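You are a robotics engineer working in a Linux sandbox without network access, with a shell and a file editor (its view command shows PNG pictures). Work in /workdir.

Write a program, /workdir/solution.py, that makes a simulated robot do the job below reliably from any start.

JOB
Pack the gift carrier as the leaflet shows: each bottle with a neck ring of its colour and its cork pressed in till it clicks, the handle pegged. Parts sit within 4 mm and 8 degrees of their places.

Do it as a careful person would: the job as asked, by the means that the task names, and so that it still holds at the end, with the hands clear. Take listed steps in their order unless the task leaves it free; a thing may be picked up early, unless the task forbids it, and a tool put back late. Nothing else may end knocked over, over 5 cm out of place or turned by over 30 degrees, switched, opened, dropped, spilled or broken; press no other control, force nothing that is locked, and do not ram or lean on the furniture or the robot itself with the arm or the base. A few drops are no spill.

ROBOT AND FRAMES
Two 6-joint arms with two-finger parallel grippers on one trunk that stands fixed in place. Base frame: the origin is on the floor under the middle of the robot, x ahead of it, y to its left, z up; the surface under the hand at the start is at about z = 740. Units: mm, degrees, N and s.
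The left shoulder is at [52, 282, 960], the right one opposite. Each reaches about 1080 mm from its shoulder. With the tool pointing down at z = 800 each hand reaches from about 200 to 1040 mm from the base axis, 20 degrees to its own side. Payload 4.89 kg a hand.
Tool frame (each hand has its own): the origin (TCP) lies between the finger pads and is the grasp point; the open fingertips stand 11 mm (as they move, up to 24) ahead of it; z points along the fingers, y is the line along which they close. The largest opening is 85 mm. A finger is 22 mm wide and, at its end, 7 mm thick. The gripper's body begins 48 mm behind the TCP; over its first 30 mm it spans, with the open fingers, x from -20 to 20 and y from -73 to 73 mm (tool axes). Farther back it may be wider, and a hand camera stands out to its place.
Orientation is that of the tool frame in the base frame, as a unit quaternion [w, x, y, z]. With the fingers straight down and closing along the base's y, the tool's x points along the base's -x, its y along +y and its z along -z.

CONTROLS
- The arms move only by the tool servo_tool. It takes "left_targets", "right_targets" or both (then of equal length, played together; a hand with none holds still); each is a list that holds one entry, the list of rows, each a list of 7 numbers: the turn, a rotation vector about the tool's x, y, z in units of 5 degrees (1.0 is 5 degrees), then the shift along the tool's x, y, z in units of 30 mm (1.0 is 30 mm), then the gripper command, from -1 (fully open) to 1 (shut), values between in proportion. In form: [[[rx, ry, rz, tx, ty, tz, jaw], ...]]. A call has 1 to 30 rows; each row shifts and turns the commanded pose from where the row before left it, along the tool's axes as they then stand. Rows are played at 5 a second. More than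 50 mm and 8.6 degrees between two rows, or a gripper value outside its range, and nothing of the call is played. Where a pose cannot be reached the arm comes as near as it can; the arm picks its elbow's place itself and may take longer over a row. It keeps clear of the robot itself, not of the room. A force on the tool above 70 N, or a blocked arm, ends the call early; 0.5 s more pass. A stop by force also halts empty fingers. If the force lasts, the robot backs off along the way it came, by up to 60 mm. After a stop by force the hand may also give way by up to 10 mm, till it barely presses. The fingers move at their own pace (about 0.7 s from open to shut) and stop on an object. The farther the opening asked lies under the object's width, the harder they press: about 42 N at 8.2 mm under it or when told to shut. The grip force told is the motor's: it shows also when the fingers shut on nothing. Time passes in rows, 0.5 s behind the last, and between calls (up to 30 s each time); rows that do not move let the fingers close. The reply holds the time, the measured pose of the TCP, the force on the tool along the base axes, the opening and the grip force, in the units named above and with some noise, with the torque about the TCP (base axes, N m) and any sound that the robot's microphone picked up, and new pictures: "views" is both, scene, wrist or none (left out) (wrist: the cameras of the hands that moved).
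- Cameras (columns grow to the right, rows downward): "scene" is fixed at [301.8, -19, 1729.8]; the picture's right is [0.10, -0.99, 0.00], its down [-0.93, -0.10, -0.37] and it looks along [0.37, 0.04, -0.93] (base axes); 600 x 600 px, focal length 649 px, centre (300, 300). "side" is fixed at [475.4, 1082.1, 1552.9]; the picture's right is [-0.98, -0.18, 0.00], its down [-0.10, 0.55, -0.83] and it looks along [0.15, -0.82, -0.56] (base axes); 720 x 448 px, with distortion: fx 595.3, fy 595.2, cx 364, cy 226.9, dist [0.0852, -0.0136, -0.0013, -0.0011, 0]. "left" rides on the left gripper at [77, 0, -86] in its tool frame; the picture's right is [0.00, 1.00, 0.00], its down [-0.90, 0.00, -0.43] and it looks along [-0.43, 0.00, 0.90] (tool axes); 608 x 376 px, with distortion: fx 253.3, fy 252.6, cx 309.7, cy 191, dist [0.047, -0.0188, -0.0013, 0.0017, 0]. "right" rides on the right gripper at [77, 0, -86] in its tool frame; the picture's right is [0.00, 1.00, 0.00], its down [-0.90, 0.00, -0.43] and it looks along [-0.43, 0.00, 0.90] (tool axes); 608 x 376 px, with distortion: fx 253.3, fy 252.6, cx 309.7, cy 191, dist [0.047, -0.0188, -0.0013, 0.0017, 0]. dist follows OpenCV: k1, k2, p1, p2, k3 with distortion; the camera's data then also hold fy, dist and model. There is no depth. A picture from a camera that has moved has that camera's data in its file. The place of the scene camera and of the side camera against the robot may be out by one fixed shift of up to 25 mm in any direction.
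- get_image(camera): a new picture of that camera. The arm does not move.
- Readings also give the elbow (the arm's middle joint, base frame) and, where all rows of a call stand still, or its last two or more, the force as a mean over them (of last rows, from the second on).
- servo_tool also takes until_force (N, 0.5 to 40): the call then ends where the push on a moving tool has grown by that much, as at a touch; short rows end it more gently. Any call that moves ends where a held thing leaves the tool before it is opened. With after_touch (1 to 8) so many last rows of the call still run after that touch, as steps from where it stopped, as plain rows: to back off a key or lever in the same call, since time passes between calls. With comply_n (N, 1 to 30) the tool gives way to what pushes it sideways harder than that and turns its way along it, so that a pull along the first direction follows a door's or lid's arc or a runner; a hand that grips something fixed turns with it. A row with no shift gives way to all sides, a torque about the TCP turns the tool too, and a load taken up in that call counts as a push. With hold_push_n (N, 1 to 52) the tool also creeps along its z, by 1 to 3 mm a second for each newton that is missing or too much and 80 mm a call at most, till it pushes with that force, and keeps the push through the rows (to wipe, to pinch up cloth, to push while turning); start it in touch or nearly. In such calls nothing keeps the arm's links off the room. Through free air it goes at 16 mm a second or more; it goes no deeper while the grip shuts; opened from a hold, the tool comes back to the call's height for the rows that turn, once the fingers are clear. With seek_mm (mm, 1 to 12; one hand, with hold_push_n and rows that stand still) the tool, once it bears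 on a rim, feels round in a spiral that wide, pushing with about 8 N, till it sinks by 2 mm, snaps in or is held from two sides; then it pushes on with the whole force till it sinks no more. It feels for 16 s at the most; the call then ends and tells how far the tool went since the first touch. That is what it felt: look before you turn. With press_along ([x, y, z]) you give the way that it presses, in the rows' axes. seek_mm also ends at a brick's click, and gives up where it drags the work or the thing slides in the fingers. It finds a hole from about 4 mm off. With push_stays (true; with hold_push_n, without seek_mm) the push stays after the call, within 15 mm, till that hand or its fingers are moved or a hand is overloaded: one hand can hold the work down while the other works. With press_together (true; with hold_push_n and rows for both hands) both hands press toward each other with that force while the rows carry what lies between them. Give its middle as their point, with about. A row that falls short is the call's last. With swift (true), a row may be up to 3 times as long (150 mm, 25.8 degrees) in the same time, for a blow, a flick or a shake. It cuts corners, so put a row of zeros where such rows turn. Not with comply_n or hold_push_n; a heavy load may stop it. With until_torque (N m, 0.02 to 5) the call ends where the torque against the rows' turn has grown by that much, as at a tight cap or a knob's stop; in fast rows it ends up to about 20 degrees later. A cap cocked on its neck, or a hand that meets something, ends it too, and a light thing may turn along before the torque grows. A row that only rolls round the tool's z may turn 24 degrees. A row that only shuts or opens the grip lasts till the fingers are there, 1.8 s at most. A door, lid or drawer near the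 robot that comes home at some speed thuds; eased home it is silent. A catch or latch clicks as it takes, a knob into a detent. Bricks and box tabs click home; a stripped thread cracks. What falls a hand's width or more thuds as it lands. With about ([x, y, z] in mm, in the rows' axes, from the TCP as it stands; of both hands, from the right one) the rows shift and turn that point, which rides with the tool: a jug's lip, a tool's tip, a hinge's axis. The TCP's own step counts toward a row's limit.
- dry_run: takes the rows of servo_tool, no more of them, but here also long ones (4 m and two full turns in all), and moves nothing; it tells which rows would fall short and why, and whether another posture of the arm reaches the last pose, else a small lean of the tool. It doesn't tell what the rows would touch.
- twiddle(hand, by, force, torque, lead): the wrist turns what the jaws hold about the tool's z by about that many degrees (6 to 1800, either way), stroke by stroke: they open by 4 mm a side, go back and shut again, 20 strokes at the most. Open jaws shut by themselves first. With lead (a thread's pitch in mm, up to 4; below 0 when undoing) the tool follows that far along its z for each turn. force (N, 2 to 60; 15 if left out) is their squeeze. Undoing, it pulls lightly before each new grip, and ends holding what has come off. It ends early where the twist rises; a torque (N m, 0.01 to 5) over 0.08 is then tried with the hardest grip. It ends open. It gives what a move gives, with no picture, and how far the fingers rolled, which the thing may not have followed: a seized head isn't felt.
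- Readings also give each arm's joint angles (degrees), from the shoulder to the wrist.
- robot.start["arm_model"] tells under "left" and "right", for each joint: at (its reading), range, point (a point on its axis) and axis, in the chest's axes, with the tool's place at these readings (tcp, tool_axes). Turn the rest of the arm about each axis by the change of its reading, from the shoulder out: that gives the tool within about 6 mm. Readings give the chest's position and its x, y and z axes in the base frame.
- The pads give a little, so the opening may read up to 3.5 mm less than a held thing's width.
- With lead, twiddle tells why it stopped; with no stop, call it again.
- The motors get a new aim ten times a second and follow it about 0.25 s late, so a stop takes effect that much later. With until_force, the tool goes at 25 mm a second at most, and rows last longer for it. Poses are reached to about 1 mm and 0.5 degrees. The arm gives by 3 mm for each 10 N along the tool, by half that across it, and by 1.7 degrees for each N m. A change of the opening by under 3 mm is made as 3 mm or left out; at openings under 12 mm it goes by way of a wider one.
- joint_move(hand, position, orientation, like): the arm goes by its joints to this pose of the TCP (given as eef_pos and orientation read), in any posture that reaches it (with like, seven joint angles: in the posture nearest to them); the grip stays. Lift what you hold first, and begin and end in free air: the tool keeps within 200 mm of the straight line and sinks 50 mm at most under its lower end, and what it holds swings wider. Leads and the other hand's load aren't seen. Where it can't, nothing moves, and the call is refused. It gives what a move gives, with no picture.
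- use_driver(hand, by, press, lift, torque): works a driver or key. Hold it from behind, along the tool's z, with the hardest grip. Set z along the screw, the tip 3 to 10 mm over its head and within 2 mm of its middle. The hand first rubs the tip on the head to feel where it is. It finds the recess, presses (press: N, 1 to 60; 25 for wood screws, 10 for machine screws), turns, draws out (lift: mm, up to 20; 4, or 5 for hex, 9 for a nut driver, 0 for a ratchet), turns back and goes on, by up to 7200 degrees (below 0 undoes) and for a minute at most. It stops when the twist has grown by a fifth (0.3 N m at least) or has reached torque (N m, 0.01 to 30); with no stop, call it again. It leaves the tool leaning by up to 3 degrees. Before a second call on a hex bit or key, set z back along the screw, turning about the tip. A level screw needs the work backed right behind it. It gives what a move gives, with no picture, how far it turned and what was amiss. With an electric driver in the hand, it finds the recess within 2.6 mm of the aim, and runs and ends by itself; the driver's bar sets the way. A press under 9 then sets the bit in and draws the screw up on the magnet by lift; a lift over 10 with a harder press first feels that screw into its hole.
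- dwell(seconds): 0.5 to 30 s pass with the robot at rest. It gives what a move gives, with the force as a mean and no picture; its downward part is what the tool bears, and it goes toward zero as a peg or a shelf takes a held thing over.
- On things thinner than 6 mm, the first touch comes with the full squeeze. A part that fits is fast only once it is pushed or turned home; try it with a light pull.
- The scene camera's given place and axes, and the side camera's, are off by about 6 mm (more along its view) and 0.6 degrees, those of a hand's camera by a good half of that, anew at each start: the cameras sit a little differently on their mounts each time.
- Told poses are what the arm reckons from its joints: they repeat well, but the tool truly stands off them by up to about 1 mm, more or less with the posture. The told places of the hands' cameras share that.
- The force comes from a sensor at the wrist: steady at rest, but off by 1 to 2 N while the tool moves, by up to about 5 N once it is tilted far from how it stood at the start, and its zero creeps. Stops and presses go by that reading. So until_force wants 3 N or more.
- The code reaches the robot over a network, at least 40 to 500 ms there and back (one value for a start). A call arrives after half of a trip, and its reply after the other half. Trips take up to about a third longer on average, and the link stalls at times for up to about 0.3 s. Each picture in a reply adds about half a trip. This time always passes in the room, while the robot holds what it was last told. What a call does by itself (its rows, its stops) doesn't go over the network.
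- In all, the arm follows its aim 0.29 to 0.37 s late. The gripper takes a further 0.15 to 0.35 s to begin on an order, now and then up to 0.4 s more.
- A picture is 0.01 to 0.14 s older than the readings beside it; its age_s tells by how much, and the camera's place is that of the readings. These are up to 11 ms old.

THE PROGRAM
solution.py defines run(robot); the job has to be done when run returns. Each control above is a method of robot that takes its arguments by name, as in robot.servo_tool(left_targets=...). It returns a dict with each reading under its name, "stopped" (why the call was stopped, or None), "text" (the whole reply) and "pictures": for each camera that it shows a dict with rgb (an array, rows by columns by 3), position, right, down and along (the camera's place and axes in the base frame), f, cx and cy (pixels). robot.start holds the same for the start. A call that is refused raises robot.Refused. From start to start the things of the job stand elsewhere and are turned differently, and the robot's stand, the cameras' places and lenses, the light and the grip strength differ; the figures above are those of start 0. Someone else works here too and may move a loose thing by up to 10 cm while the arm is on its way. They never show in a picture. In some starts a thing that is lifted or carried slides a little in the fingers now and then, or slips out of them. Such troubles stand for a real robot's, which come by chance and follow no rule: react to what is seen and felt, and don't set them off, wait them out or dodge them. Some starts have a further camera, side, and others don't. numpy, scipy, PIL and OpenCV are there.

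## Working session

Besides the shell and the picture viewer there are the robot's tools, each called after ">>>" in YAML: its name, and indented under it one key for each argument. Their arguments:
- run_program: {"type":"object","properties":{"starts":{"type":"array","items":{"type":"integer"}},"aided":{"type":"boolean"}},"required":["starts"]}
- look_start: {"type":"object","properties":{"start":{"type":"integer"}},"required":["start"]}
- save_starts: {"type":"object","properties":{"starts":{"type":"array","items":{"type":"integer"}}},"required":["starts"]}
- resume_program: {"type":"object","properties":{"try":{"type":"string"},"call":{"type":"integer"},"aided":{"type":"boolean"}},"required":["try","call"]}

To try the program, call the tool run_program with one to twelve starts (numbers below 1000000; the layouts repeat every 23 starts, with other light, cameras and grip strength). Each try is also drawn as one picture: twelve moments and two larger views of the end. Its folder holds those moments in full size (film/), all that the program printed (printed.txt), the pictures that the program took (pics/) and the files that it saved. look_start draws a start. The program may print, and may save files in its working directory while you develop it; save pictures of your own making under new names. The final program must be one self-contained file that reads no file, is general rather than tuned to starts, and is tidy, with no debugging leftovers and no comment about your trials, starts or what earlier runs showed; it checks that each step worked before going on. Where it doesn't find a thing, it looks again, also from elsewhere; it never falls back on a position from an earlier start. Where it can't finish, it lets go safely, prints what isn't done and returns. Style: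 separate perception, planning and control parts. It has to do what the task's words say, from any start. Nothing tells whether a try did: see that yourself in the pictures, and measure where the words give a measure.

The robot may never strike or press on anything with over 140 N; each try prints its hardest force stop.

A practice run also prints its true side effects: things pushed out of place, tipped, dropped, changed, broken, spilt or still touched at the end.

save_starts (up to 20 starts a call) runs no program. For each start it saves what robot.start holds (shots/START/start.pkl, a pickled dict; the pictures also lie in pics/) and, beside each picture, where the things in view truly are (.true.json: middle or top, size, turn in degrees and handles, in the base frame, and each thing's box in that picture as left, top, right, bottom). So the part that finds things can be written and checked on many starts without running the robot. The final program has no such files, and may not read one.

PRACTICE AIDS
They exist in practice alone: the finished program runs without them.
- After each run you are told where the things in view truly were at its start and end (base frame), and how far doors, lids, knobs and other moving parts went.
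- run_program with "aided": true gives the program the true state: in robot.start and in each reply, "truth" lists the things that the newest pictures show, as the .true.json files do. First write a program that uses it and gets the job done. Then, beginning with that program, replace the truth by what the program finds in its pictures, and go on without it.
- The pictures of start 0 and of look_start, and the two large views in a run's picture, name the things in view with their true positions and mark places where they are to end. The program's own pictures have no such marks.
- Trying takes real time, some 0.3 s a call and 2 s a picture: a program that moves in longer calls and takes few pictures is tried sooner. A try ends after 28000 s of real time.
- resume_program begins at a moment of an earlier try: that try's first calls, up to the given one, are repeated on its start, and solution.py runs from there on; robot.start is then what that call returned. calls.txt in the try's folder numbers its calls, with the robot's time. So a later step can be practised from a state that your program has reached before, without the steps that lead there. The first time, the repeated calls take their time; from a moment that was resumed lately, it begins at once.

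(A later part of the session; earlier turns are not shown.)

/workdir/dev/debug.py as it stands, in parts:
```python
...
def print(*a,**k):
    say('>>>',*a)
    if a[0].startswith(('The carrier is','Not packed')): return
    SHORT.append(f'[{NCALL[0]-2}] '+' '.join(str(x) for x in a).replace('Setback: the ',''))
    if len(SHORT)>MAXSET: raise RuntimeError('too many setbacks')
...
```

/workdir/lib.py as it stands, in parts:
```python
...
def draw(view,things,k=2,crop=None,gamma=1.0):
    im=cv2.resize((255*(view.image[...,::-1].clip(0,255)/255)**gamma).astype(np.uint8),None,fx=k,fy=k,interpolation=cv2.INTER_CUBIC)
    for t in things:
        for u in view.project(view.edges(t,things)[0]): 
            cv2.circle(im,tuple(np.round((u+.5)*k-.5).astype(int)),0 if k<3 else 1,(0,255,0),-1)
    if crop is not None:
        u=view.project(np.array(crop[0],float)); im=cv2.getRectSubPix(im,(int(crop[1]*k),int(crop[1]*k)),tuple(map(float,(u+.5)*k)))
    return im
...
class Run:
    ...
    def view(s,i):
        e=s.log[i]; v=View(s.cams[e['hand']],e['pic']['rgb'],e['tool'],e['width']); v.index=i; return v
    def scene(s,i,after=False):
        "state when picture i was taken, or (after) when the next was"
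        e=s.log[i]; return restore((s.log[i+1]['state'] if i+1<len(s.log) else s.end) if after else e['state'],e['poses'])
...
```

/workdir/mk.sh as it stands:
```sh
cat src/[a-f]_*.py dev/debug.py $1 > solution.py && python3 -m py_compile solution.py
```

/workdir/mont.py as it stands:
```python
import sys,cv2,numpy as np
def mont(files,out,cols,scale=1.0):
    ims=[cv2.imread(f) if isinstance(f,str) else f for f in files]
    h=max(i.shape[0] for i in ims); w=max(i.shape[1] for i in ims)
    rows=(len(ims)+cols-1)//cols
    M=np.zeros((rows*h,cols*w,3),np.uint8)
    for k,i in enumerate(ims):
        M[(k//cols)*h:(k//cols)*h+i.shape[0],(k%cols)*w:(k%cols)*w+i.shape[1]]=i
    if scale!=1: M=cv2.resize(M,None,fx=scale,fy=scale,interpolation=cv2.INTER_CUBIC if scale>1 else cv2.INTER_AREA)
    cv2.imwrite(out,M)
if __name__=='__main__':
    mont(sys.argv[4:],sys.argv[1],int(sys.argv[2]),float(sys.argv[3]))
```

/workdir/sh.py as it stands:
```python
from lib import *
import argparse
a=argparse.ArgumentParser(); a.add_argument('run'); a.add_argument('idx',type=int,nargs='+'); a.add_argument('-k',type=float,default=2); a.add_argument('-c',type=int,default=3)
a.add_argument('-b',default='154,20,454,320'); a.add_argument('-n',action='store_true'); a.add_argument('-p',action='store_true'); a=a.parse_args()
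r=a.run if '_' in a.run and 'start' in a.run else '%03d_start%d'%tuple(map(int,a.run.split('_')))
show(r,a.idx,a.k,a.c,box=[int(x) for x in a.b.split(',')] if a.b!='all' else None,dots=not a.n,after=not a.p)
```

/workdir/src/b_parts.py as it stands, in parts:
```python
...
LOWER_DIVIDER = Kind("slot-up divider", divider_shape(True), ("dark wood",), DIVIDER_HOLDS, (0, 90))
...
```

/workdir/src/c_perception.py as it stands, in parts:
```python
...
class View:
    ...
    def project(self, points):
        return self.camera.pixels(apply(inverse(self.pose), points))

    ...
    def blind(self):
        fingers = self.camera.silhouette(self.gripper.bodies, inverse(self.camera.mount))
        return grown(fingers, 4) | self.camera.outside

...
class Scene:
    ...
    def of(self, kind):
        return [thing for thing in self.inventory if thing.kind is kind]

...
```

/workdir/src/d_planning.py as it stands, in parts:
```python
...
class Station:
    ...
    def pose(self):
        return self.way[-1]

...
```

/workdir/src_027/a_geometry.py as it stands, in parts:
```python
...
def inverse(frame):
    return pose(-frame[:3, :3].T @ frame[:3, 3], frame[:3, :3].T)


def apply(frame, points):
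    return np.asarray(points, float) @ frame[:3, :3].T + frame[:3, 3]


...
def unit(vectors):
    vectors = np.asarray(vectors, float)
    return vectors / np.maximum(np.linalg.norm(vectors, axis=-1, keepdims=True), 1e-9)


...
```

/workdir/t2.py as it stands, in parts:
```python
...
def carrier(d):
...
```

View /workdir/v/a.png

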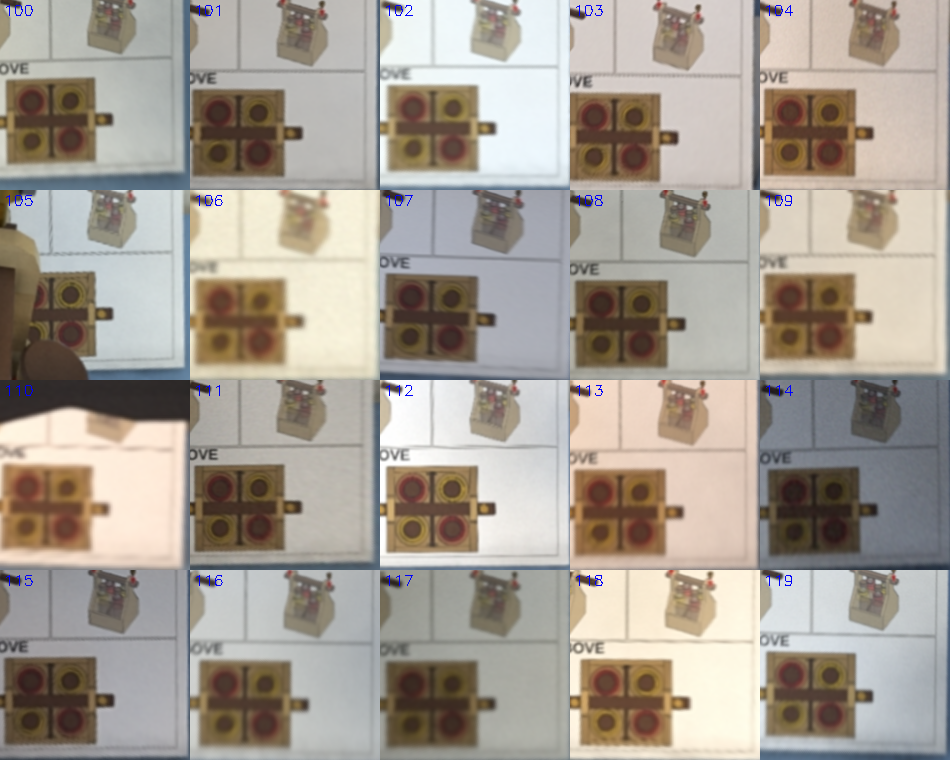

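```bash
cd /workdir && awk 'length>120{print FILENAME": "FNR": "length}' src/*.py; sh mk.sh; cp -r src src_030
```

```text
(no output)
```

>>> run_program:
  starts: [120,121,122,123,124,125,126,127,128,129]

```text
start 120: the program ran to its end; ended at 1473 s after 532 calls; force stops 0; side effects: none; picture: runs/030_start120/film.png
truly, at the start (base frame, mm): bottle carrier middle [731.0, 66.0, 828.0], turned 105.0 degrees; slotted divider middle [673.0, 215.0, 772.0], turned -90.0 degrees; slotted divider middle [717.0, 215.0, 772.0], turned -90.0 degrees; small sloe gin bottle middle [687.0, 320.0, 800.0], turned -134.0 degrees; neck ring middle [559.0, -96.0, 746.0], turned 8.0 degrees; small sloe gin bottle middle [590.0, 89.0, 800.0], turned -144.0 degrees; neck ring middle [685.0, -182.0, 746.0], turned 124.0 degrees; small elderflower bottle middle [833.0, 228.0, 800.0], turned 7.0 degrees; neck ring middle [823.0, -326.0, 746.0], turned 25.0 degrees; small elderflower bottle middle [974.0, 122.0, 800.0], turned -38.0 degrees; neck ring middle [578.0, -17.0, 746.0], turned -108.0 degrees; handle bar middle [998.0, -75.0, 746.0], turned -94.0 degrees; brass peg middle [887.0, -188.0, 754.0], turned -16.0 degrees; brass peg middle [525.0, -248.0, 754.0], turned -17.0 degrees; cork stopper middle [678.0, -95.0, 753.0], turned 130.0 degrees; cork stopper middle [925.0, 7.0, 753.0], turned -55.0 degrees
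truly, at the end (base frame, mm): bottle carrier middle [729.0, 69.0, 828.0], turned 104.0 degrees; slotted divider middle [729.0, 68.0, 774.0], turned -76.0 degrees; slotted divider middle [729.0, 69.0, 774.0], turned 15.0 degrees; small sloe gin bottle middle [712.0, 40.0, 808.0], turned -150.0 degrees; neck ring middle [712.0, 39.0, 844.0], turned -128.0 degrees; small sloe gin bottle middle [748.0, 99.0, 808.0], turned -144.0 degrees; neck ring middle [748.0, 99.0, 844.0], turned 93.0 degrees; small elderflower bottle middle [699.0, 85.0, 808.0], turned -9.0 degrees; neck ring middle [698.0, 85.0, 844.0], turned -5.0 degrees; small elderflower bottle middle [760.0, 50.0, 808.0], turned -69.0 degrees; neck ring middle [760.0, 50.0, 844.0], turned 86.0 degrees; handle bar middle [728.0, 69.0, 898.0], turned -75.0 degrees; brass peg middle [712.0, 133.0, 903.0], turned -1.0 degrees; brass peg middle [745.0, 6.0, 903.0], turned 117.0 degrees; cork stopper middle [699.0, 85.0, 868.0], turned -6.0 degrees; cork stopper middle [748.0, 99.0, 868.0], turned 5.0 degrees
 | packed 17 home 17

start 121: the program ran to its end; ended at 1333 s after 560 calls; force stops 0; side effects: none; picture: runs/030_start121/film.png
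truly, at the start (base frame, mm): bottle carrier middle [795.0, 5.0, 828.0], turned -89.0 degrees; slotted divider middle [639.0, 178.0, 772.0], turned -106.0 degrees; slotted divider middle [681.0, 166.0, 772.0], turned -106.0 degrees; small sloe gin bottle middle [677.0, 289.0, 800.0], turned 26.0 degrees; neck ring middle [864.0, 114.0, 746.0], turned 123.0 degrees; small sloe gin bottle middle [908.0, -34.0, 800.0], turned -180.0 degrees; neck ring middle [605.0, -165.0, 746.0], turned -180.0 degrees; small elderflower bottle middle [670.0, 31.0, 800.0], turned -83.0 degrees; neck ring middle [937.0, -102.0, 746.0], turned -20.0 degrees; small elderflower bottle middle [812.0, 179.0, 800.0], turned -71.0 degrees; neck ring middle [940.0, -258.0, 746.0], turned 156.0 degrees; handle bar middle [861.0, -197.0, 746.0], turned -79.0 degrees; brass peg middle [618.0, -5.0, 754.0], turned 10.0 degrees; brass peg middle [926.0, -172.0, 754.0], turned -19.0 degrees; cork stopper middle [560.0, 42.0, 753.0], turned -1.0 degrees; cork stopper middle [627.0, -242.0, 753.0], turned 20.0 degrees
truly, at the end (base frame, mm): bottle carrier middle [794.0, 5.0, 828.0], turned -89.0 degrees; slotted divider middle [794.0, 5.0, 774.0], turned 90.0 degrees; slotted divider middle [793.0, 5.0, 774.0], turned 1.0 degrees; small sloe gin bottle middle [820.0, 31.0, 808.0], turned 44.0 degrees; neck ring middle [820.0, 31.0, 844.0], turned -41.0 degrees; small sloe gin bottle middle [769.0, -20.0, 808.0], turned 91.0 degrees; neck ring middle [769.0, -21.0, 844.0], turned -179.0 degrees; small elderflower bottle middle [769.0, 30.0, 808.0], turned -127.0 degrees; neck ring middle [821.0, -21.0, 844.0], turned -140.0 degrees; small elderflower bottle middle [820.0, -21.0, 808.0],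 turned -26.0 degrees; neck ring middle [769.0, 29.0, 844.0], turned -142.0 degrees; handle bar middle [794.0, 4.0, 898.0], turned -89.0 degrees; brass peg middle [794.0, 70.0, 903.0], turned 26.0 degrees; brass peg middle [795.0, -61.0, 903.0], turned -145.0 degrees; cork stopper middle [769.0, 30.0, 868.0], turned -16.0 degrees; cork stopper middle [820.0, -21.0, 868.0], turned -174.0 degrees
[261] yellow ring is not where it was. [509] right hand was stopped on its way: stopped in row 7 (right hand): the held thing left the tool; the commanded pose is now the measured one. [509] peg has slipped out of the fingers. | packed 17 home 17

start 122: the program ran to its end; ended at 1554 s after 602 calls; force stops 0; side effects: none; picture: runs/030_start122/film.png
truly, at the start (base frame, mm): bottle carrier middle [633.0, 99.0, 828.0], turned 22.0 degrees; slotted divider middle [635.0, 331.0, 772.0], turned -69.0 degrees; slotted divider middle [676.0, 346.0, 772.0], turned -69.0 degrees; small sloe gin bottle middle [882.0, 266.0, 800.0], turned -9.0 degrees; neck ring middle [955.0, 241.0, 746.0], turned 121.0 degrees; small sloe gin bottle middle [875.0, 501.0, 800.0], turned 30.0 degrees; neck ring middle [892.0, -180.0, 746.0], turned -1.0 degrees; small elderflower bottle middle [833.0, 401.0, 800.0], turned 164.0 degrees; neck ring middle [650.0, -11.0, 746.0], turned -28.0 degrees; small elderflower bottle middle [731.0, 220.0, 800.0], turned 87.0 degrees; neck ring middle [941.0, -125.0, 746.0], turned -126.0 degrees; handle bar middle [918.0, 96.0, 746.0], turned 74.0 degrees; brass peg middle [813.0, 86.0, 754.0], turned 60.0 degrees; brass peg middle [784.0, 260.0, 754.0], turned 86.0 degrees; cork stopper middle [989.0, 110.0, 753.0],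 turned -8.0 degrees; cork stopper middle [836.0, 196.0, 753.0], turned -171.0 degrees
truly, at the end (base frame, mm): bottle carrier middle [632.0, 100.0, 828.0], turned 22.0 degrees; slotted divider middle [632.0, 100.0, 774.0], turned 22.0 degrees; slotted divider middle [633.0, 100.0, 774.0], turned -68.0 degrees; small sloe gin bottle middle [601.0, 114.0, 808.0], turned 145.0 degrees; neck ring middle [665.0, 85.0, 844.0], turned -157.0 degrees; small sloe gin bottle middle [664.0, 85.0, 808.0], turned -23.0 degrees; neck ring middle [600.0, 114.0, 844.0], turned 66.0 degrees; small elderflower bottle middle [621.0, 66.0, 808.0], turned 141.0 degrees; neck ring middle [620.0, 67.0, 844.0], turned -172.0 degrees; small elderflower bottle middle [647.0, 132.0, 808.0], turned -116.0 degrees; neck ring middle [647.0, 132.0, 844.0], turned -163.0 degrees; handle bar middle [633.0, 100.0, 898.0], turned 22.0 degrees; brass peg middle [572.0, 75.0, 903.0], turned 170.0 degrees; brass peg middle [694.0, 124.0, 903.0], turned -72.0 degrees; cork stopper middle [601.0, 114.0, 868.0], turned -94.0 degrees; cork stopper middle [621.0, 66.0, 868.0], turned 61.0 degrees
[98] slot-down divider does not go into its place. [317] cork has slid in the fingers. [417] right hand was stopped on its way: stopped in row 20 (right hand): the held thing left the tool; the commanded pose is now the measured one. [417] cork has slipped out of the fingers. | packed 17 home 17

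start 123: the program ran to its end; ended at 1336 s after 512 calls; force stops 0; side effects: none; picture: runs/030_start123/film.png
truly, at the start (base frame, mm): bottle carrier middle [807.0, 7.0, 828.0], turned -92.0 degrees; slotted divider middle [646.0, 137.0, 772.0], turned -95.0 degrees; slotted divider middle [690.0, 134.0, 772.0], turned -95.0 degrees; small sloe gin bottle middle [681.0, 2.0, 800.0], turned 59.0 degrees; neck ring middle [773.0, 178.0, 746.0], turned -137.0 degrees; small sloe gin bottle middle [553.0, 114.0, 800.0], turned 75.0 degrees; neck ring middle [941.0, -216.0, 746.0], turned -51.0 degrees; small elderflower bottle middle [617.0, 272.0, 800.0], turned -170.0 degrees; neck ring middle [687.0, -78.0, 746.0], turned 114.0 degrees; small elderflower bottle middle [879.0, 131.0, 800.0], turned 150.0 degrees; neck ring middle [862.0, -218.0, 746.0], turned -89.0 degrees; handle bar middle [976.0, 14.0, 746.0], turned -74.0 degrees; brass peg middle [926.0, -144.0, 754.0], turned -104.0 degrees; brass peg middle [911.0, -40.0, 754.0], turned -137.0 degrees; cork stopper middle [884.0, -94.0, 753.0], turned 23.0 degrees; cork stopper middle [870.0, -168.0, 753.0], turned 36.0 degrees
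truly, at the end (base frame, mm): bottle carrier middle [806.0, 7.0, 828.0], turned -92.0 degrees; slotted divider middle [806.0, 7.0, 774.0], turned 88.0 degrees; slotted divider middle [806.0, 8.0, 774.0], turned 178.0 degrees; small sloe gin bottle middle [781.0, -16.0, 808.0], turned 148.0 degrees; neck ring middle [835.0, 34.0, 844.0], turned 131.0 degrees; small sloe gin bottle middle [834.0, 33.0, 808.0], turned -2.0 degrees; neck ring middle [781.0, -17.0, 844.0], turned -141.0 degrees; small elderflower bottle middle [831.0, -18.0, 808.0], turned -67.0 degrees; neck ring middle [782.0, 34.0, 844.0], turned -113.0 degrees; small elderflower bottle middle [782.0, 34.0, 808.0], turned -92.0 degrees; neck ring middle [830.0, -17.0, 844.0], turned -78.0 degrees; handle bar middle [806.0, 8.0, 898.0], turned -92.0 degrees; brass peg middle [804.0, -59.0, 903.0], turned -60.0 degrees; brass peg middle [809.0, 74.0, 903.0], turned -108.0 degrees; cork stopper middle [781.0, -16.0, 868.0], turned -98.0 degrees; cork stopper middle [831.0, -18.0, 868.0], turned 155.0 degrees
 | packed 17 home 17

start 124: the program ran to its end; ended at 1435 s after 559 calls; force stops 0; side effects: none; picture: runs/030_start124/film.png
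truly, at the start (base frame, mm): bottle carrier middle [836.0, 35.0, 828.0], turned -91.0 degrees; slotted divider middle [699.0, 217.0, 772.0], turned -103.0 degrees; slotted divider middle [742.0, 207.0, 772.0], turned -103.0 degrees; small sloe gin bottle middle [867.0, 155.0, 800.0], turned 111.0 degrees; neck ring middle [589.0, -94.0, 746.0], turned -142.0 degrees; small sloe gin bottle middle [730.0, -32.0, 800.0], turned -37.0 degrees; neck ring middle [913.0, -190.0, 746.0], turned -136.0 degrees; small elderflower bottle middle [601.0, 239.0, 800.0], turned 89.0 degrees; neck ring middle [715.0, -286.0, 746.0], turned -6.0 degrees; small elderflower bottle middle [799.0, 339.0, 800.0], turned 72.0 degrees; neck ring middle [741.0, 86.0, 746.0], turned -57.0 degrees; handle bar middle [926.0, 65.0, 746.0], turned 92.0 degrees; brass peg middle [679.0, -171.0, 754.0], turned 79.0 degrees; brass peg middle [990.0, -81.0, 754.0], turned -52.0 degrees; cork stopper middle [757.0, -166.0, 753.0], turned 166.0 degrees; cork stopper middle [1085.0, -162.0, 753.0], turned 160.0 degrees
truly, at the end (base frame, mm): bottle carrier middle [837.0, 34.0, 828.0], turned -91.0 degrees; slotted divider middle [836.0, 34.0, 774.0], turned -91.0 degrees; slotted divider middle [837.0, 34.0, 774.0], turned 179.0 degrees; small sloe gin bottle middle [812.0, 8.0, 808.0], turned 125.0 degrees; neck ring middle [812.0, 7.0, 844.0], turned -98.0 degrees; small sloe gin bottle middle [864.0, 60.0, 808.0], turned -68.0 degrees; neck ring middle [863.0, 60.0, 844.0], turned -17.0 degrees; small elderflower bottle middle [862.0, 7.0, 808.0], turned 179.0 degrees; neck ring middle [862.0, 6.0, 844.0], turned -15.0 degrees; small elderflower bottle middle [813.0, 60.0, 808.0], turned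 -18.0 degrees; neck ring middle [813.0, 59.0, 844.0], turned -147.0 degrees; handle bar middle [836.0, 33.0, 898.0], turned 89.0 degrees; brass peg middle [838.0, 99.0, 903.0], turned 33.0 degrees; brass peg middle [835.0, -33.0, 903.0], turned -13.0 degrees; cork stopper middle [812.0, 8.0, 868.0], turned 76.0 degrees; cork stopper middle [864.0, 60.0, 868.0], turned -159.0 degrees
[175] yellow bottle has slid in the fingers. [401] cork has slid in the fingers. | packed 17 home 17

start 125: the program ran to its end; ended at 1521 s after 589 calls; force stops 0; side effects: none; picture: runs/030_start125/film.png
truly, at the start (base frame, mm): bottle carrier middle [892.0, 118.0, 828.0], turned 178.0 degrees; slotted divider middle [736.0, 201.0, 772.0], turned -103.0 degrees; slotted divider middle [779.0, 192.0, 772.0], turned -103.0 degrees; small sloe gin bottle middle [851.0, 14.0, 800.0], turned 107.0 degrees; neck ring middle [667.0, -115.0, 746.0], turned 126.0 degrees; small sloe gin bottle middle [631.0, 67.0, 800.0], turned -58.0 degrees; neck ring middle [762.0, 10.0, 746.0], turned 39.0 degrees; small elderflower bottle middle [960.0, 4.0, 800.0], turned 130.0 degrees; neck ring middle [803.0, -344.0, 746.0], turned 168.0 degrees; small elderflower bottle middle [659.0, 255.0, 800.0], turned -155.0 degrees; neck ring middle [569.0, -183.0, 746.0], turned -142.0 degrees; handle bar middle [922.0, -156.0, 746.0], turned -87.0 degrees; brass peg middle [517.0, -88.0, 754.0], turned 88.0 degrees; brass peg middle [920.0, -49.0, 754.0], turned 16.0 degrees; cork stopper middle [980.0, -120.0, 753.0], turned 67.0 degrees; cork stopper middle [744.0, -108.0, 753.0], turned 120.0 degrees
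truly, at the end (base frame, mm): bottle carrier middle [893.0, 116.0, 828.0], turned 179.0 degrees; slotted divider middle [894.0, 115.0, 774.0], turned -1.0 degrees; slotted divider middle [893.0, 115.0, 774.0], turned -91.0 degrees; small sloe gin bottle middle [919.0, 89.0, 808.0], turned 179.0 degrees; neck ring middle [868.0, 139.0, 844.0], turned -142.0 degrees; small sloe gin bottle middle [867.0, 139.0, 808.0], turned -137.0 degrees; neck ring middle [920.0, 89.0, 844.0], turned 144.0 degrees; small elderflower bottle middle [919.0, 140.0, 808.0], turned 127.0 degrees; neck ring middle [919.0, 141.0, 844.0], turned 166.0 degrees; small elderflower bottle middle [867.0, 92.0, 808.0], turned -66.0 degrees; neck ring middle [867.0, 92.0, 844.0], turned -172.0 degrees; handle bar middle [894.0, 115.0, 898.0], turned 178.0 degrees; brass peg middle [960.0, 113.0, 903.0], turned 53.0 degrees; brass peg middle [828.0, 117.0, 903.0], turned -45.0 degrees; cork stopper middle [919.0, 89.0, 868.0], turned 68.0 degrees; cork stopper middle [919.0, 140.0, 868.0], turned 33.0 degrees
[52] slot-up divider met something on the way to its place. [148] red bottle has slid in the fingers. | packed 17 home 17

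start 126: the program ran to its end; ended at 1158 s after 508 calls; force stops 0; side effects: none; picture: runs/030_start126/film.png
truly, at the start (base frame, mm): bottle carrier middle [594.0, 55.0, 828.0], turned -47.0 degrees; slotted divider middle [607.0, 237.0, 772.0], turned -95.0 degrees; slotted divider middle [651.0, 233.0, 772.0], turned -95.0 degrees; small sloe gin bottle middle [422.0, -27.0, 800.0], turned -72.0 degrees; neck ring middle [339.0, -41.0, 746.0], turned 22.0 degrees; small sloe gin bottle middle [749.0, 93.0, 800.0], turned 120.0 degrees; neck ring middle [519.0, 174.0, 746.0], turned -83.0 degrees; small elderflower bottle middle [440.0, 231.0, 800.0], turned -91.0 degrees; neck ring middle [521.0, -124.0, 746.0], turned -147.0 degrees; small elderflower bottle middle [736.0, 316.0, 800.0], turned 108.0 degrees; neck ring middle [382.0, -181.0, 746.0], turned 142.0 degrees; handle bar middle [715.0, -233.0, 746.0], turned 91.0 degrees; brass peg middle [486.0, 20.0, 754.0], turned -20.0 degrees; brass peg middle [547.0, -276.0, 754.0], turned 128.0 degrees; cork stopper middle [522.0, -226.0, 753.0], turned 139.0 degrees; cork stopper middle [602.0, -279.0, 753.0], turned -74.0 degrees
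truly, at the end (base frame, mm): bottle carrier middle [608.0, 63.0, 828.0], turned -55.0 degrees; slotted divider middle [591.0, 51.0, 771.0], turned 125.0 degrees; slotted divider middle [340.0, 120.0, 766.0], turned 35.0 degrees; small sloe gin bottle middle [422.0, -27.0, 800.0], turned -72.0 degrees; neck ring middle [339.0, -41.0, 746.0], turned 22.0 degrees; small sloe gin bottle middle [749.0, 93.0, 800.0], turned 120.0 degrees; neck ring middle [519.0, 174.0, 746.0], turned -83.0 degrees; small elderflower bottle middle [440.0, 231.0, 800.0], turned -91.0 degrees; neck ring middle [521.0, -124.0, 746.0], turned -147.0 degrees; small elderflower bottle middle [736.0, 316.0, 800.0], turned 108.0 degrees; neck ring middle [382.0, -181.0, 746.0], turned 142.0 degrees; handle bar middle [715.0, -233.0, 746.0], turned 91.0 degrees; brass peg middle [486.0, 20.0, 754.0], turned -20.0 degrees; brass peg middle [547.0, -276.0, 754.0], turned 128.0 degrees; cork stopper middle [522.0, -226.0, 753.0], turned 139.0 degrees; cork stopper middle [602.0, -279.0, 753.0], turned -74.0 degrees
[70] slot-up divider does not go into its place. [153] slot-down divider does not go into its place. [208] slot-down divider does not go into its place. [263] slot-down divider does not go into its place. [291] right hand was stopped on its way: stopped in row 5 (right hand): the held thing left the tool; the commanded pose is now the measured one. [291] slot-down divider has slipped out of the fingers. [338] slot-down divider does not go into its place. [392] slot-down divider does not go into  | packed 1 home 1

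start 127: the program ran to its end; ended at 1336 s after 541 calls; force stops 0; side effects: none; picture: runs/030_start127/film.png
truly, at the start (base frame, mm): bottle carrier middle [774.0, 89.0, 828.0], turned -100.0 degrees; slotted divider middle [588.0, 235.0, 772.0], turned -75.0 degrees; slotted divider middle [630.0, 246.0, 772.0], turned -75.0 degrees; small sloe gin bottle middle [776.0, 268.0, 800.0], turned 88.0 degrees; neck ring middle [550.0, -54.0, 746.0], turned -77.0 degrees; small sloe gin bottle middle [795.0, 382.0, 800.0], turned 79.0 degrees; neck ring middle [622.0, -71.0, 746.0], turned -156.0 degrees; small elderflower bottle middle [612.0, 112.0, 800.0], turned 27.0 degrees; neck ring middle [583.0, 40.0, 746.0], turned 39.0 degrees; small elderflower bottle middle [889.0, 82.0, 800.0], turned 39.0 degrees; neck ring middle [471.0, -60.0, 746.0], turned 40.0 degrees; handle bar middle [967.0, -162.0, 746.0], turned -27.0 degrees; brass peg middle [877.0, 7.0, 754.0], turned 178.0 degrees; brass peg middle [642.0, -129.0, 754.0], turned 141.0 degrees; cork stopper middle [499.0, 109.0, 753.0], turned -87.0 degrees; cork stopper middle [693.0, 204.0, 753.0], turned 80.0 degrees
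truly, at the end (base frame, mm): bottle carrier middle [774.0, 88.0, 828.0], turned -100.0 degrees; slotted divider middle [774.0, 88.0, 774.0], turned -100.0 degrees; slotted divider middle [774.0, 88.0, 774.0], turned 170.0 degrees; small sloe gin bottle middle [746.0, 66.0, 808.0], turned 109.0 degrees; neck ring middle [745.0, 67.0, 844.0], turned 168.0 degrees; small sloe gin bottle middle [803.0, 108.0, 808.0], turned -157.0 degrees; neck ring middle [803.0, 108.0, 844.0], turned 120.0 degrees; small elderflower bottle middle [795.0, 59.0, 808.0], turned 77.0 degrees; neck ring middle [796.0, 59.0, 844.0], turned -178.0 degrees; small elderflower bottle middle [755.0, 119.0, 808.0], turned 170.0 degrees; neck ring middle [755.0, 118.0, 844.0], turned 75.0 degrees; handle bar middle [774.0, 88.0, 898.0], turned 80.0 degrees; brass peg middle [785.0, 153.0, 903.0], turned -57.0 degrees; brass peg middle [762.0, 23.0, 903.0], turned -109.0 degrees; cork stopper middle [746.0, 66.0, 868.0], turned 158.0 degrees; cork stopper middle [803.0, 108.0, 868.0], turned 161.0 degrees
[150] left hand was stopped on its way: stopped in row 5 (left hand): the held thing left the tool; the commanded pose is now the measured one. [150] yellow bottle has slipped out of the fingers. [261] left hand was stopped on its way: stopped in row 7 (left hand): the held thing left the tool; the commanded pose is now the measured one. [261] yellow ring has slipped out of the fingers. | packed 17 home 17

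start 128: the program ran to its end; ended at 1432 s after 553 calls; force stops 0; side effects: none; picture: runs/030_start128/film.png
truly, at the start (base frame, mm): 
truly, at the end (base frame, mm): bottle carrier middle [939.0, 172.0, 828.0], turned -9.0 degrees; slotted divider middle [939.0, 172.0, 774.0], turned 171.0 degrees; slotted divider middle [939.0, 173.0, 774.0], turned 81.0 degrees; small sloe gin bottle middle [961.0, 142.0, 808.0], turned -142.0 degrees; neck ring middle [961.0, 143.0, 844.0], turned 141.0 degrees; small sloe gin bottle middle [916.0, 200.0, 808.0], turned -35.0 degrees; neck ring middle [917.0, 199.0, 844.0], turned -143.0 degrees; small elderflower bottle middle [969.0, 192.0, 808.0], turned -50.0 degrees; neck ring middle [909.0, 153.0, 844.0], turned -142.0 degrees; small elderflower bottle middle [908.0, 153.0, 808.0], turned -176.0 degrees; neck ring middle [970.0, 192.0, 844.0], turned 35.0 degrees; handle bar middle [939.0, 172.0, 898.0], turned -9.0 degrees; brass peg middle [874.0, 182.0, 903.0], turned 172.0 degrees; brass peg middle [1004.0, 162.0, 903.0], turned 93.0 degrees; cork stopper middle [916.0, 200.0, 868.0], turned -53.0 degrees; cork stopper middle [969.0, 192.0, 868.0], turned 80.0 degrees
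[456] handle bar does not go through its slots. | packed 17 home 17

start 129: the program ran to its end; ended at 1351 s after 560 calls; force stops 0; side effects: none; picture: runs/030_start129/film.png
truly, at the start (base frame, mm): 
truly, at the end (base frame, mm): bottle carrier middle [764.0, 49.0, 828.0], turned 139.0 degrees; slotted divider middle [764.0, 49.0, 774.0], turned 139.0 degrees; slotted divider middle [764.0, 49.0, 774.0], turned -131.0 degrees; small sloe gin bottle middle [766.0, 16.0, 808.0], turned -121.0 degrees; neck ring middle [765.0, 15.0, 844.0], turned 130.0 degrees; small sloe gin bottle middle [763.0, 84.0, 808.0], turned -73.0 degrees; neck ring middle [763.0, 85.0, 844.0], turned -21.0 degrees; small elderflower bottle middle [729.0, 48.0, 808.0], turned -83.0 degrees; neck ring middle [799.0, 53.0, 844.0], turned 5.0 degrees; small elderflower bottle middle [800.0, 54.0, 808.0], turned 88.0 degrees; neck ring middle [729.0, 47.0, 844.0], turned -11.0 degrees; handle bar middle [765.0, 49.0, 898.0], turned -41.0 degrees; brass peg middle [715.0, 92.0, 903.0], turned 133.0 degrees; brass peg middle [815.0, 6.0, 903.0], turned -157.0 degrees; cork stopper middle [766.0, 16.0, 868.0], turned 110.0 degrees; cork stopper middle [763.0, 84.0, 868.0], turned 151.0 degrees
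[533] peg has slid in the fingers. [542] peg has slid in the fingers. | packed 17 home 17
```

```bash
cd /workdir && cut -c1-140 runs/030_start126/log.txt | sed -n 3,52p
```

```text
TAKE slot-up divider [606.8 238.  745.8] call 31 t82 left c3.6 +0/85>+0/-47 tip [-14.1   0.   44.5]
    v14 rack ok [-0.1 -0.2  0.   0.  -0.  -0.5] e0.63 c0.98 
    v14 slot-up divider ok [-0.3 -0.3  0.   0.  -0.  -0.5] e0.66 
    v15 rack ok [ 0.4  0.2  0.1 -0.  -0.  -0.1] e0.60 c0.98 
    v15 slot-up divider ok [ 0.2 -0.3  0.  -0.  -0.1 -0.3] e0.68 
    feel 39 free [ 0.7 -0.1 -0.3] F [0.1 0.2 0.4] M [-30   0  10]
    open 0 4.8 grip 39.1 F [0.  0.3 0.5]
    v16 aside  e0.81 [ 0.6 -0.8 -0.1] e0.82 [ 0.5 -0.9 -0.1] 
  LEAVE [594.1  55.9 748. ] on carrier call 47
    v18 hand  [-0.1  0.1  0.   0.1  0.   0. ] e0.85 alt 0.91 [-0.6  1.5 -0.6] w 4.8 F [0.1 0.2 1.1] 
    v18 carrier ok [ 0.2 -0.2 -0.   0.  -0.   0.1] e0.90 c0.97 
    feel 52 free [-0.1  0.1  0.8] F [-0.1  0.3  1.1] M [-50 -20  10]
    v19 hand unseen
    v19 carrier ok [ 0.3 -0.   0.   0.   0.  -0.1] e0.90 c0.96 
    feel 55 free [-0.   0.2 -0. ] F [-0.8  0.6  3.3] M [  0 -60   0]
    v20 hand unseen
    v20 carrier ok [ 2.  -0.1 -0.2 -0.  -0.  -4.4] e0.83 c0.88 
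    feel 58 HIT [ 0.2  0.4 46.6] F [ 0.2 -0.9  2.1] M [100 -30  40]
    feel 60 HIT [ 0.5  0.7 46.4] F [ 0.  -0.3  1.1] M [ 20 -40  30]
    feel 62 HIT [-0.  -1.  46.8] F [ 0.  -0.4  1.7] M [ 10 -60  10]
    feel 64 HIT [ 0.2 -0.2 46.6] F [0. 0. 1.] M [ 30 -70   0]
    feel 66 HIT [-0.2  0.3 46.5] F [ 0.1 -0.2  2.1] M [ 30 -40  10]
    feel 68 HIT [-0.3  0.4 46.7] F [0.4 0.  1.7] M [-70 -30  10]
    feel 70 HIT [-0.2  0.6 46.3] F [ 0.5 -0.7  1.4] M [60 10 10]
>>> Setback: the slot-up divider does not go into its place.
    v21 aside SLID e0.52 [-1.7  2.6  0.2] e0.67 [-1.9  4.6  0.5] 
  LEAVE [596.5  55.6 747.8] on carrier call 76
    v23 hand  [-0.1  0.1 -0.  -0.   0.  -0. ] e0.43 alt 0.46 [-1.7 -0.8  1.1] w 4.8 F [-0.  -0.4  1.3] 
    v23 carrier ok [ 1.  -1.   0.1  0.   0.  -2.4] e0.90 c0.97 
    feel 81 free [ 0.5 -0.6  1.2] F [-0.3  0.   1.2] M [ 10 -40  10]
    v24 hand unseen
    v24 carrier ok [ 0.  -0.3  0.   0.   0.  -0.1] e0.91 c0.94 
    feel 84 free [1.4 0.4 0.4] F [ 0.3 -0.2  1. ] M [30 50 10]
    v25 hand unseen
    v25 carrier ok [ 0.9 -0.5  0.1 -0.   0.  -0.2] e0.86 c0.93 
    feel 87 HIT [ 1.6 -0.1 41.8] F [ 0.1 -0.1  1.9] M [-20 -50  30]
    feel 89 HIT [ 0.3 -0.4 41.9] F [0.5 0.1 1.4] M [-50  20  20]
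    feel 91 HIT [ 0.7 -0.  41.9] F [0.4 0.4 1.7] M [-40  50  10]
    feel 93 HIT [ 0.6  0.  41.8] F [-0.4  0.1  2.2] M [ 50 -30   0]
    feel 95 HIT [ 0.  -0.2 41.7] F [-0.4  0.1  1.9] M [ 20 -10  10]
    feel 97 HIT [ 0.1  0.  42.2] F [-0.4 -0.4  2. ] M [ 70 -70   0]
    feel 99 HIT [ 0.1  0.1 41.9] F [-0.6 -0.1  2.5] M [ 40 -70  10]
    feel 101 HIT [ 0.2  0.3 41.8] F [-0.1 -0.2  1.4] M [ 50 -20   0]
    feel 103 HIT [ 0.4  0.3 41.6] F [ 0.5 -0.4  1.8] M [60 20 10]
    feel 105 HIT [ 0.5 -0.2 41.9] F [ 0.2 -0.4  1.2] M [60 20  0]
    feel 107 HIT [ 0.8  0.1 41.6] F [ 0.1 -0.6  1.5] M [ 90 -30   0]
    feel 109 HIT [ 0.7 -0.3 41.8] F [ 0.5 -0.2  1.5] M [30 20  0]
    feel 111 HIT [ 0.1 -0.1 41.9] F [0.  0.  1.4] M [  0 -40  30]
    feel 113 HIT [ 0.4 -0.7  1.5] F [-0.5  0.   2.4] M [-10 -80  10]
  reached [ 2.4 -1.  -1.5  0.1  0.  -0.2] F [-0.5  0.   2.4]
```

```bash
cd /workdir && export OMP_NUM_THREADS=1 && cut -c1-140 runs/030_start126/log.txt | sed -n 53,62p; python3 sh.py 30_126 16 18 19 20 25 26 -k 1.1 -c 3 -b 100,0,560,376
```

```text
    v26 carrier ok [ 5.9  0.9 -0.2 -0.  -0.  -0.5] e0.83 c0.87 
    v26 slot-up divider ok [ 5.9  0.9 -0.2 -0.  -0.  -0.5] unseen 
TAKE slot-down divider [650.8 234.  746. ] call 116 t299 left c1.7 +20/85>+20/35 tip [22.6  0.  35.5]
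    v27 rack ok [-0.3 -0.1 -0.  -0.  -0.   0.2] e0.75 c1.00 
    v27 slot-down divider ok [-0.5  0.1 -0.  -0.  -0.   0.2] e0.68 
    v28 rack ok [ 0.4  0.2  0.1  0.  -0.  -0.5] e0.56 c0.97 
    v28 slot-down divider ok [ 0.4 -0.   0.1 -0.  -0.  -0.7] e0.57 
    feel 125 free [ 0.4 -0.5 -0.2] F [0.4 0.2 1.4] M [40 60 10]
    open 0 4.8 grip 39.1 F [0.4 0.2 1.4]
    v29 aside  e0.80 [ 0.7 -0.3 -0.1] e0.80 [ 0.7 -0.3 -0.1] 
```

View /workdir/v/a.png

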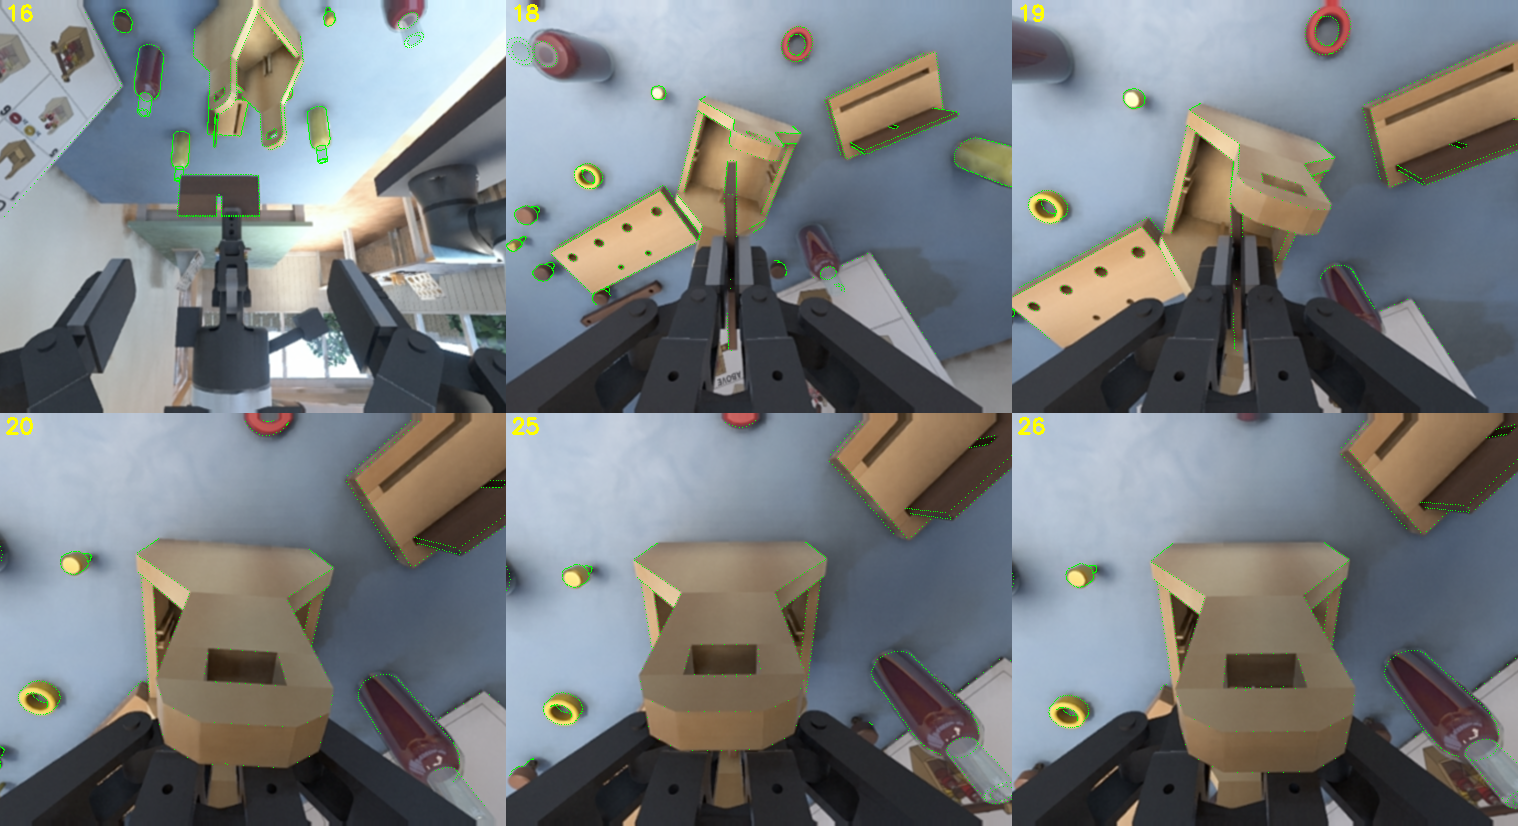

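```bash
cd /workdir && export OMP_NUM_THREADS=1 && python3 - <<'E'
from lib import *
r=Run('030_start126')
for i in range(16,27):
    sc=r.scene(i); t=sc.of(LOWER_DIVIDER)[0]; e=r.log[i]
    if isinstance(t.holder,FakeHand):
        tool=t.holder.pose
        print(i,e['hand'],'mid in tool',apply(t.seat,t.kind.shape.middle),'normal',t.seat[:3,1]*57.3,'| tcp in carrier',apply(inverse(sc.carrier.pose),tool[:3,3]),'y axis',(inverse(sc.carrier.pose)@tool)[:3,1]*57.3,'w',e['width'])
E
python3 sh.py 30_126 18 23 21 -k 2.4 -c 3 -b 230,110,390,330
```

```text
16 right mid in tool [-14.17   0.    42.73] normal [ 0.  57.3  0. ] | tcp in carrier [ 14.15  21.52 309.79] y axis [-41.99  38.99  -0.22] w 85.2
17 left mid in tool [-14.17   0.    42.73] normal [ 0.  57.3  0. ] | tcp in carrier [ 14.08  21.59 309.89] y axis [-42.02  38.95  -0.11] w 4.8
18 left mid in tool [-14.17   0.    42.73] normal [ 0.  57.3  0. ] | tcp in carrier [-13.55  -4.29 263.85] y axis [-17.73  54.49  -0.16] w 4.8
19 left mid in tool [-14.21   0.06  42.77] normal [-0.   57.3   0.07] | tcp in carrier [-13.65  -4.62 167.79] y axis [-17.62  54.52  -0.18] w 4.8
20 left mid in tool [-14.21   0.06  42.77] normal [-0.   57.3   0.07] | tcp in carrier [-14.49   0.06 119.77] y axis [-0.05 57.3  -0.03] w 4.8
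21 right mid in tool [-14.21   0.06  42.77] normal [-0.   57.3   0.07] | tcp in carrier [ 11.06  20.82 310.73] y axis [-44.78  35.75  -0.13] w 85.2
22 left mid in tool [-14.21   0.06  42.77] normal [-0.   57.3   0.07] | tcp in carrier [ 11.06  20.82 310.73] y axis [-44.78  35.75  -0.09] w 4.8
23 left mid in tool [-15.68   0.03  47.51] normal [ 0.16 57.3   0.23] | tcp in carrier [-15.23  -4.98 268.78] y axis [-17.47  54.57   0.05] w 4.8
24 left mid in tool [-15.77   0.1   47.49] normal [ 0.17 57.3   0.22] | tcp in carrier [-14.61  -5.23 172.71] y axis [-17.62  54.52   0.04] w 4.8
25 left mid in tool [-15.77   0.1   47.49] normal [ 0.17 57.3   0.22] | tcp in carrier [-15.6    1.03 124.6 ] y axis [ 0.18 57.3   0.17] w 4.8
```

View /workdir/v/a.png

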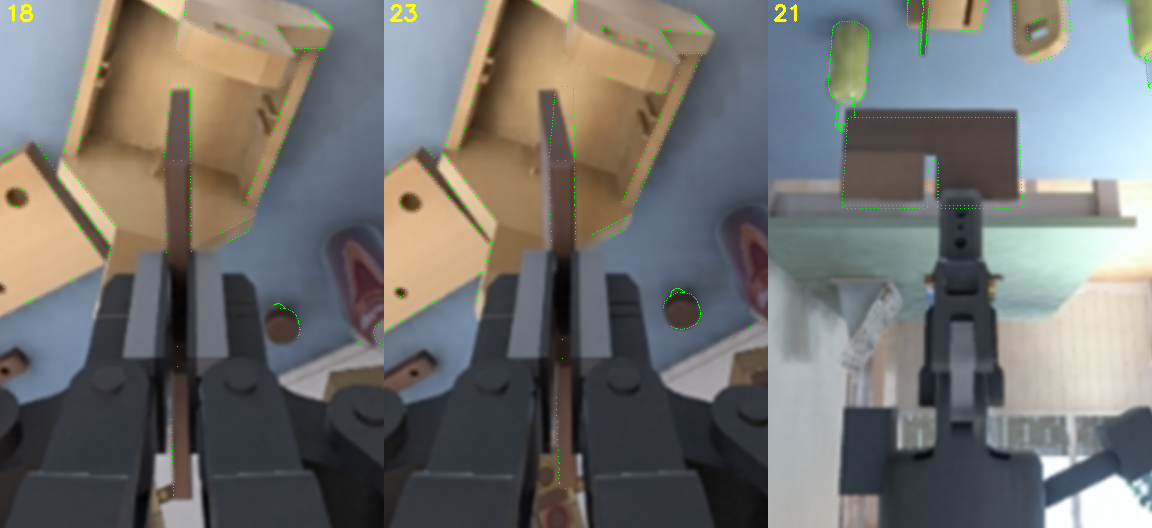

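```bash
cd /workdir && export OMP_NUM_THREADS=1 && for f in runs/027_*/log.txt runs/030_*/log.txt; do awk '/reached/{r=1;next} r&&/^ +v[0-9]/{last=$0;next} r{print last; r=0}' $f; done | sed -E 's/ +v[0-9]+ //; s/ ok .*\] / /; s/e0\.([0-9]).*/e.\1/' | sort | uniq -c | awk '{printf "%s; ", $0}' | tr -s ' '; echo; python3 sh.py 30_126 31 32 -k 1.6 -c 2 -b 170,20,450,260 -n; cp v/a.png v/b.png; python3 sh.py 25_102 19 20 21 22 -k 1.6 -c 4 -b all -n;  python3 - <<'E'
from lib import *
r=Run('025_start102'); o=[]
for i in range(19,33):
    v=r.view(i); sc=r.scene(i); c=apply(sc.carrier.pose,[0,0,50]); u=v.project(c); d=unit(v.pose[:3,3]-c)
    if 40<u[0]<570 and 40<u[1]<330 and not v.blind[int(u[1]),int(u[0])] and d[2]>.8: o.append(draw(v,[],3,(c,110),.8)); print(i,end=' ')
r=Run('030_start126')
for i in (31,32):
    v=r.view(i); c=apply(r.scene(i).carrier.pose,[0,0,50]); o.append(cv2.resize(draw(v,[],2,(c,190),.8),(330,330)))
mont(o[:2]+o[-3:] if len(o)>5 else o,'v/a.png',5)
E
```

```text
 1 bottle e.2; 7 bottle e.3; 27 bottle e.4; 28 bottle e.5; 11 bottle e.6; 1 bottle e.7; 1 bottle unseen ; 2 cork e.1; 2 cork e.2; 7 cork e.3; 11 cork e.4; 23 cork e.5; 37 cork e.6; 5 cork e.7; 1 handle bar e.3; 1 handle bar e.4; 6 handle bar e.5; 5 handle bar e.6; 5 handle bar e.7; 3 peg e.3; 4 peg e.4; 17 peg e.5; 8 peg e.6; 4 peg e.7; 2 ring e.3; 11 ring e.4; 32 ring e.5; 7 ring e.6; 1 ring e.7; 24 ring unseen ; 2 slot-down divider e.4; 8 slot-down divider e.5; 10 slot-down divider e.6; 1 slot-down divider e.7; 1 slot-up divider e.4; 1 slot-up divider e.6; 5 slot-up divider e.7; 20 slot-up divider unseen ; 
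19 20 21 22 
```

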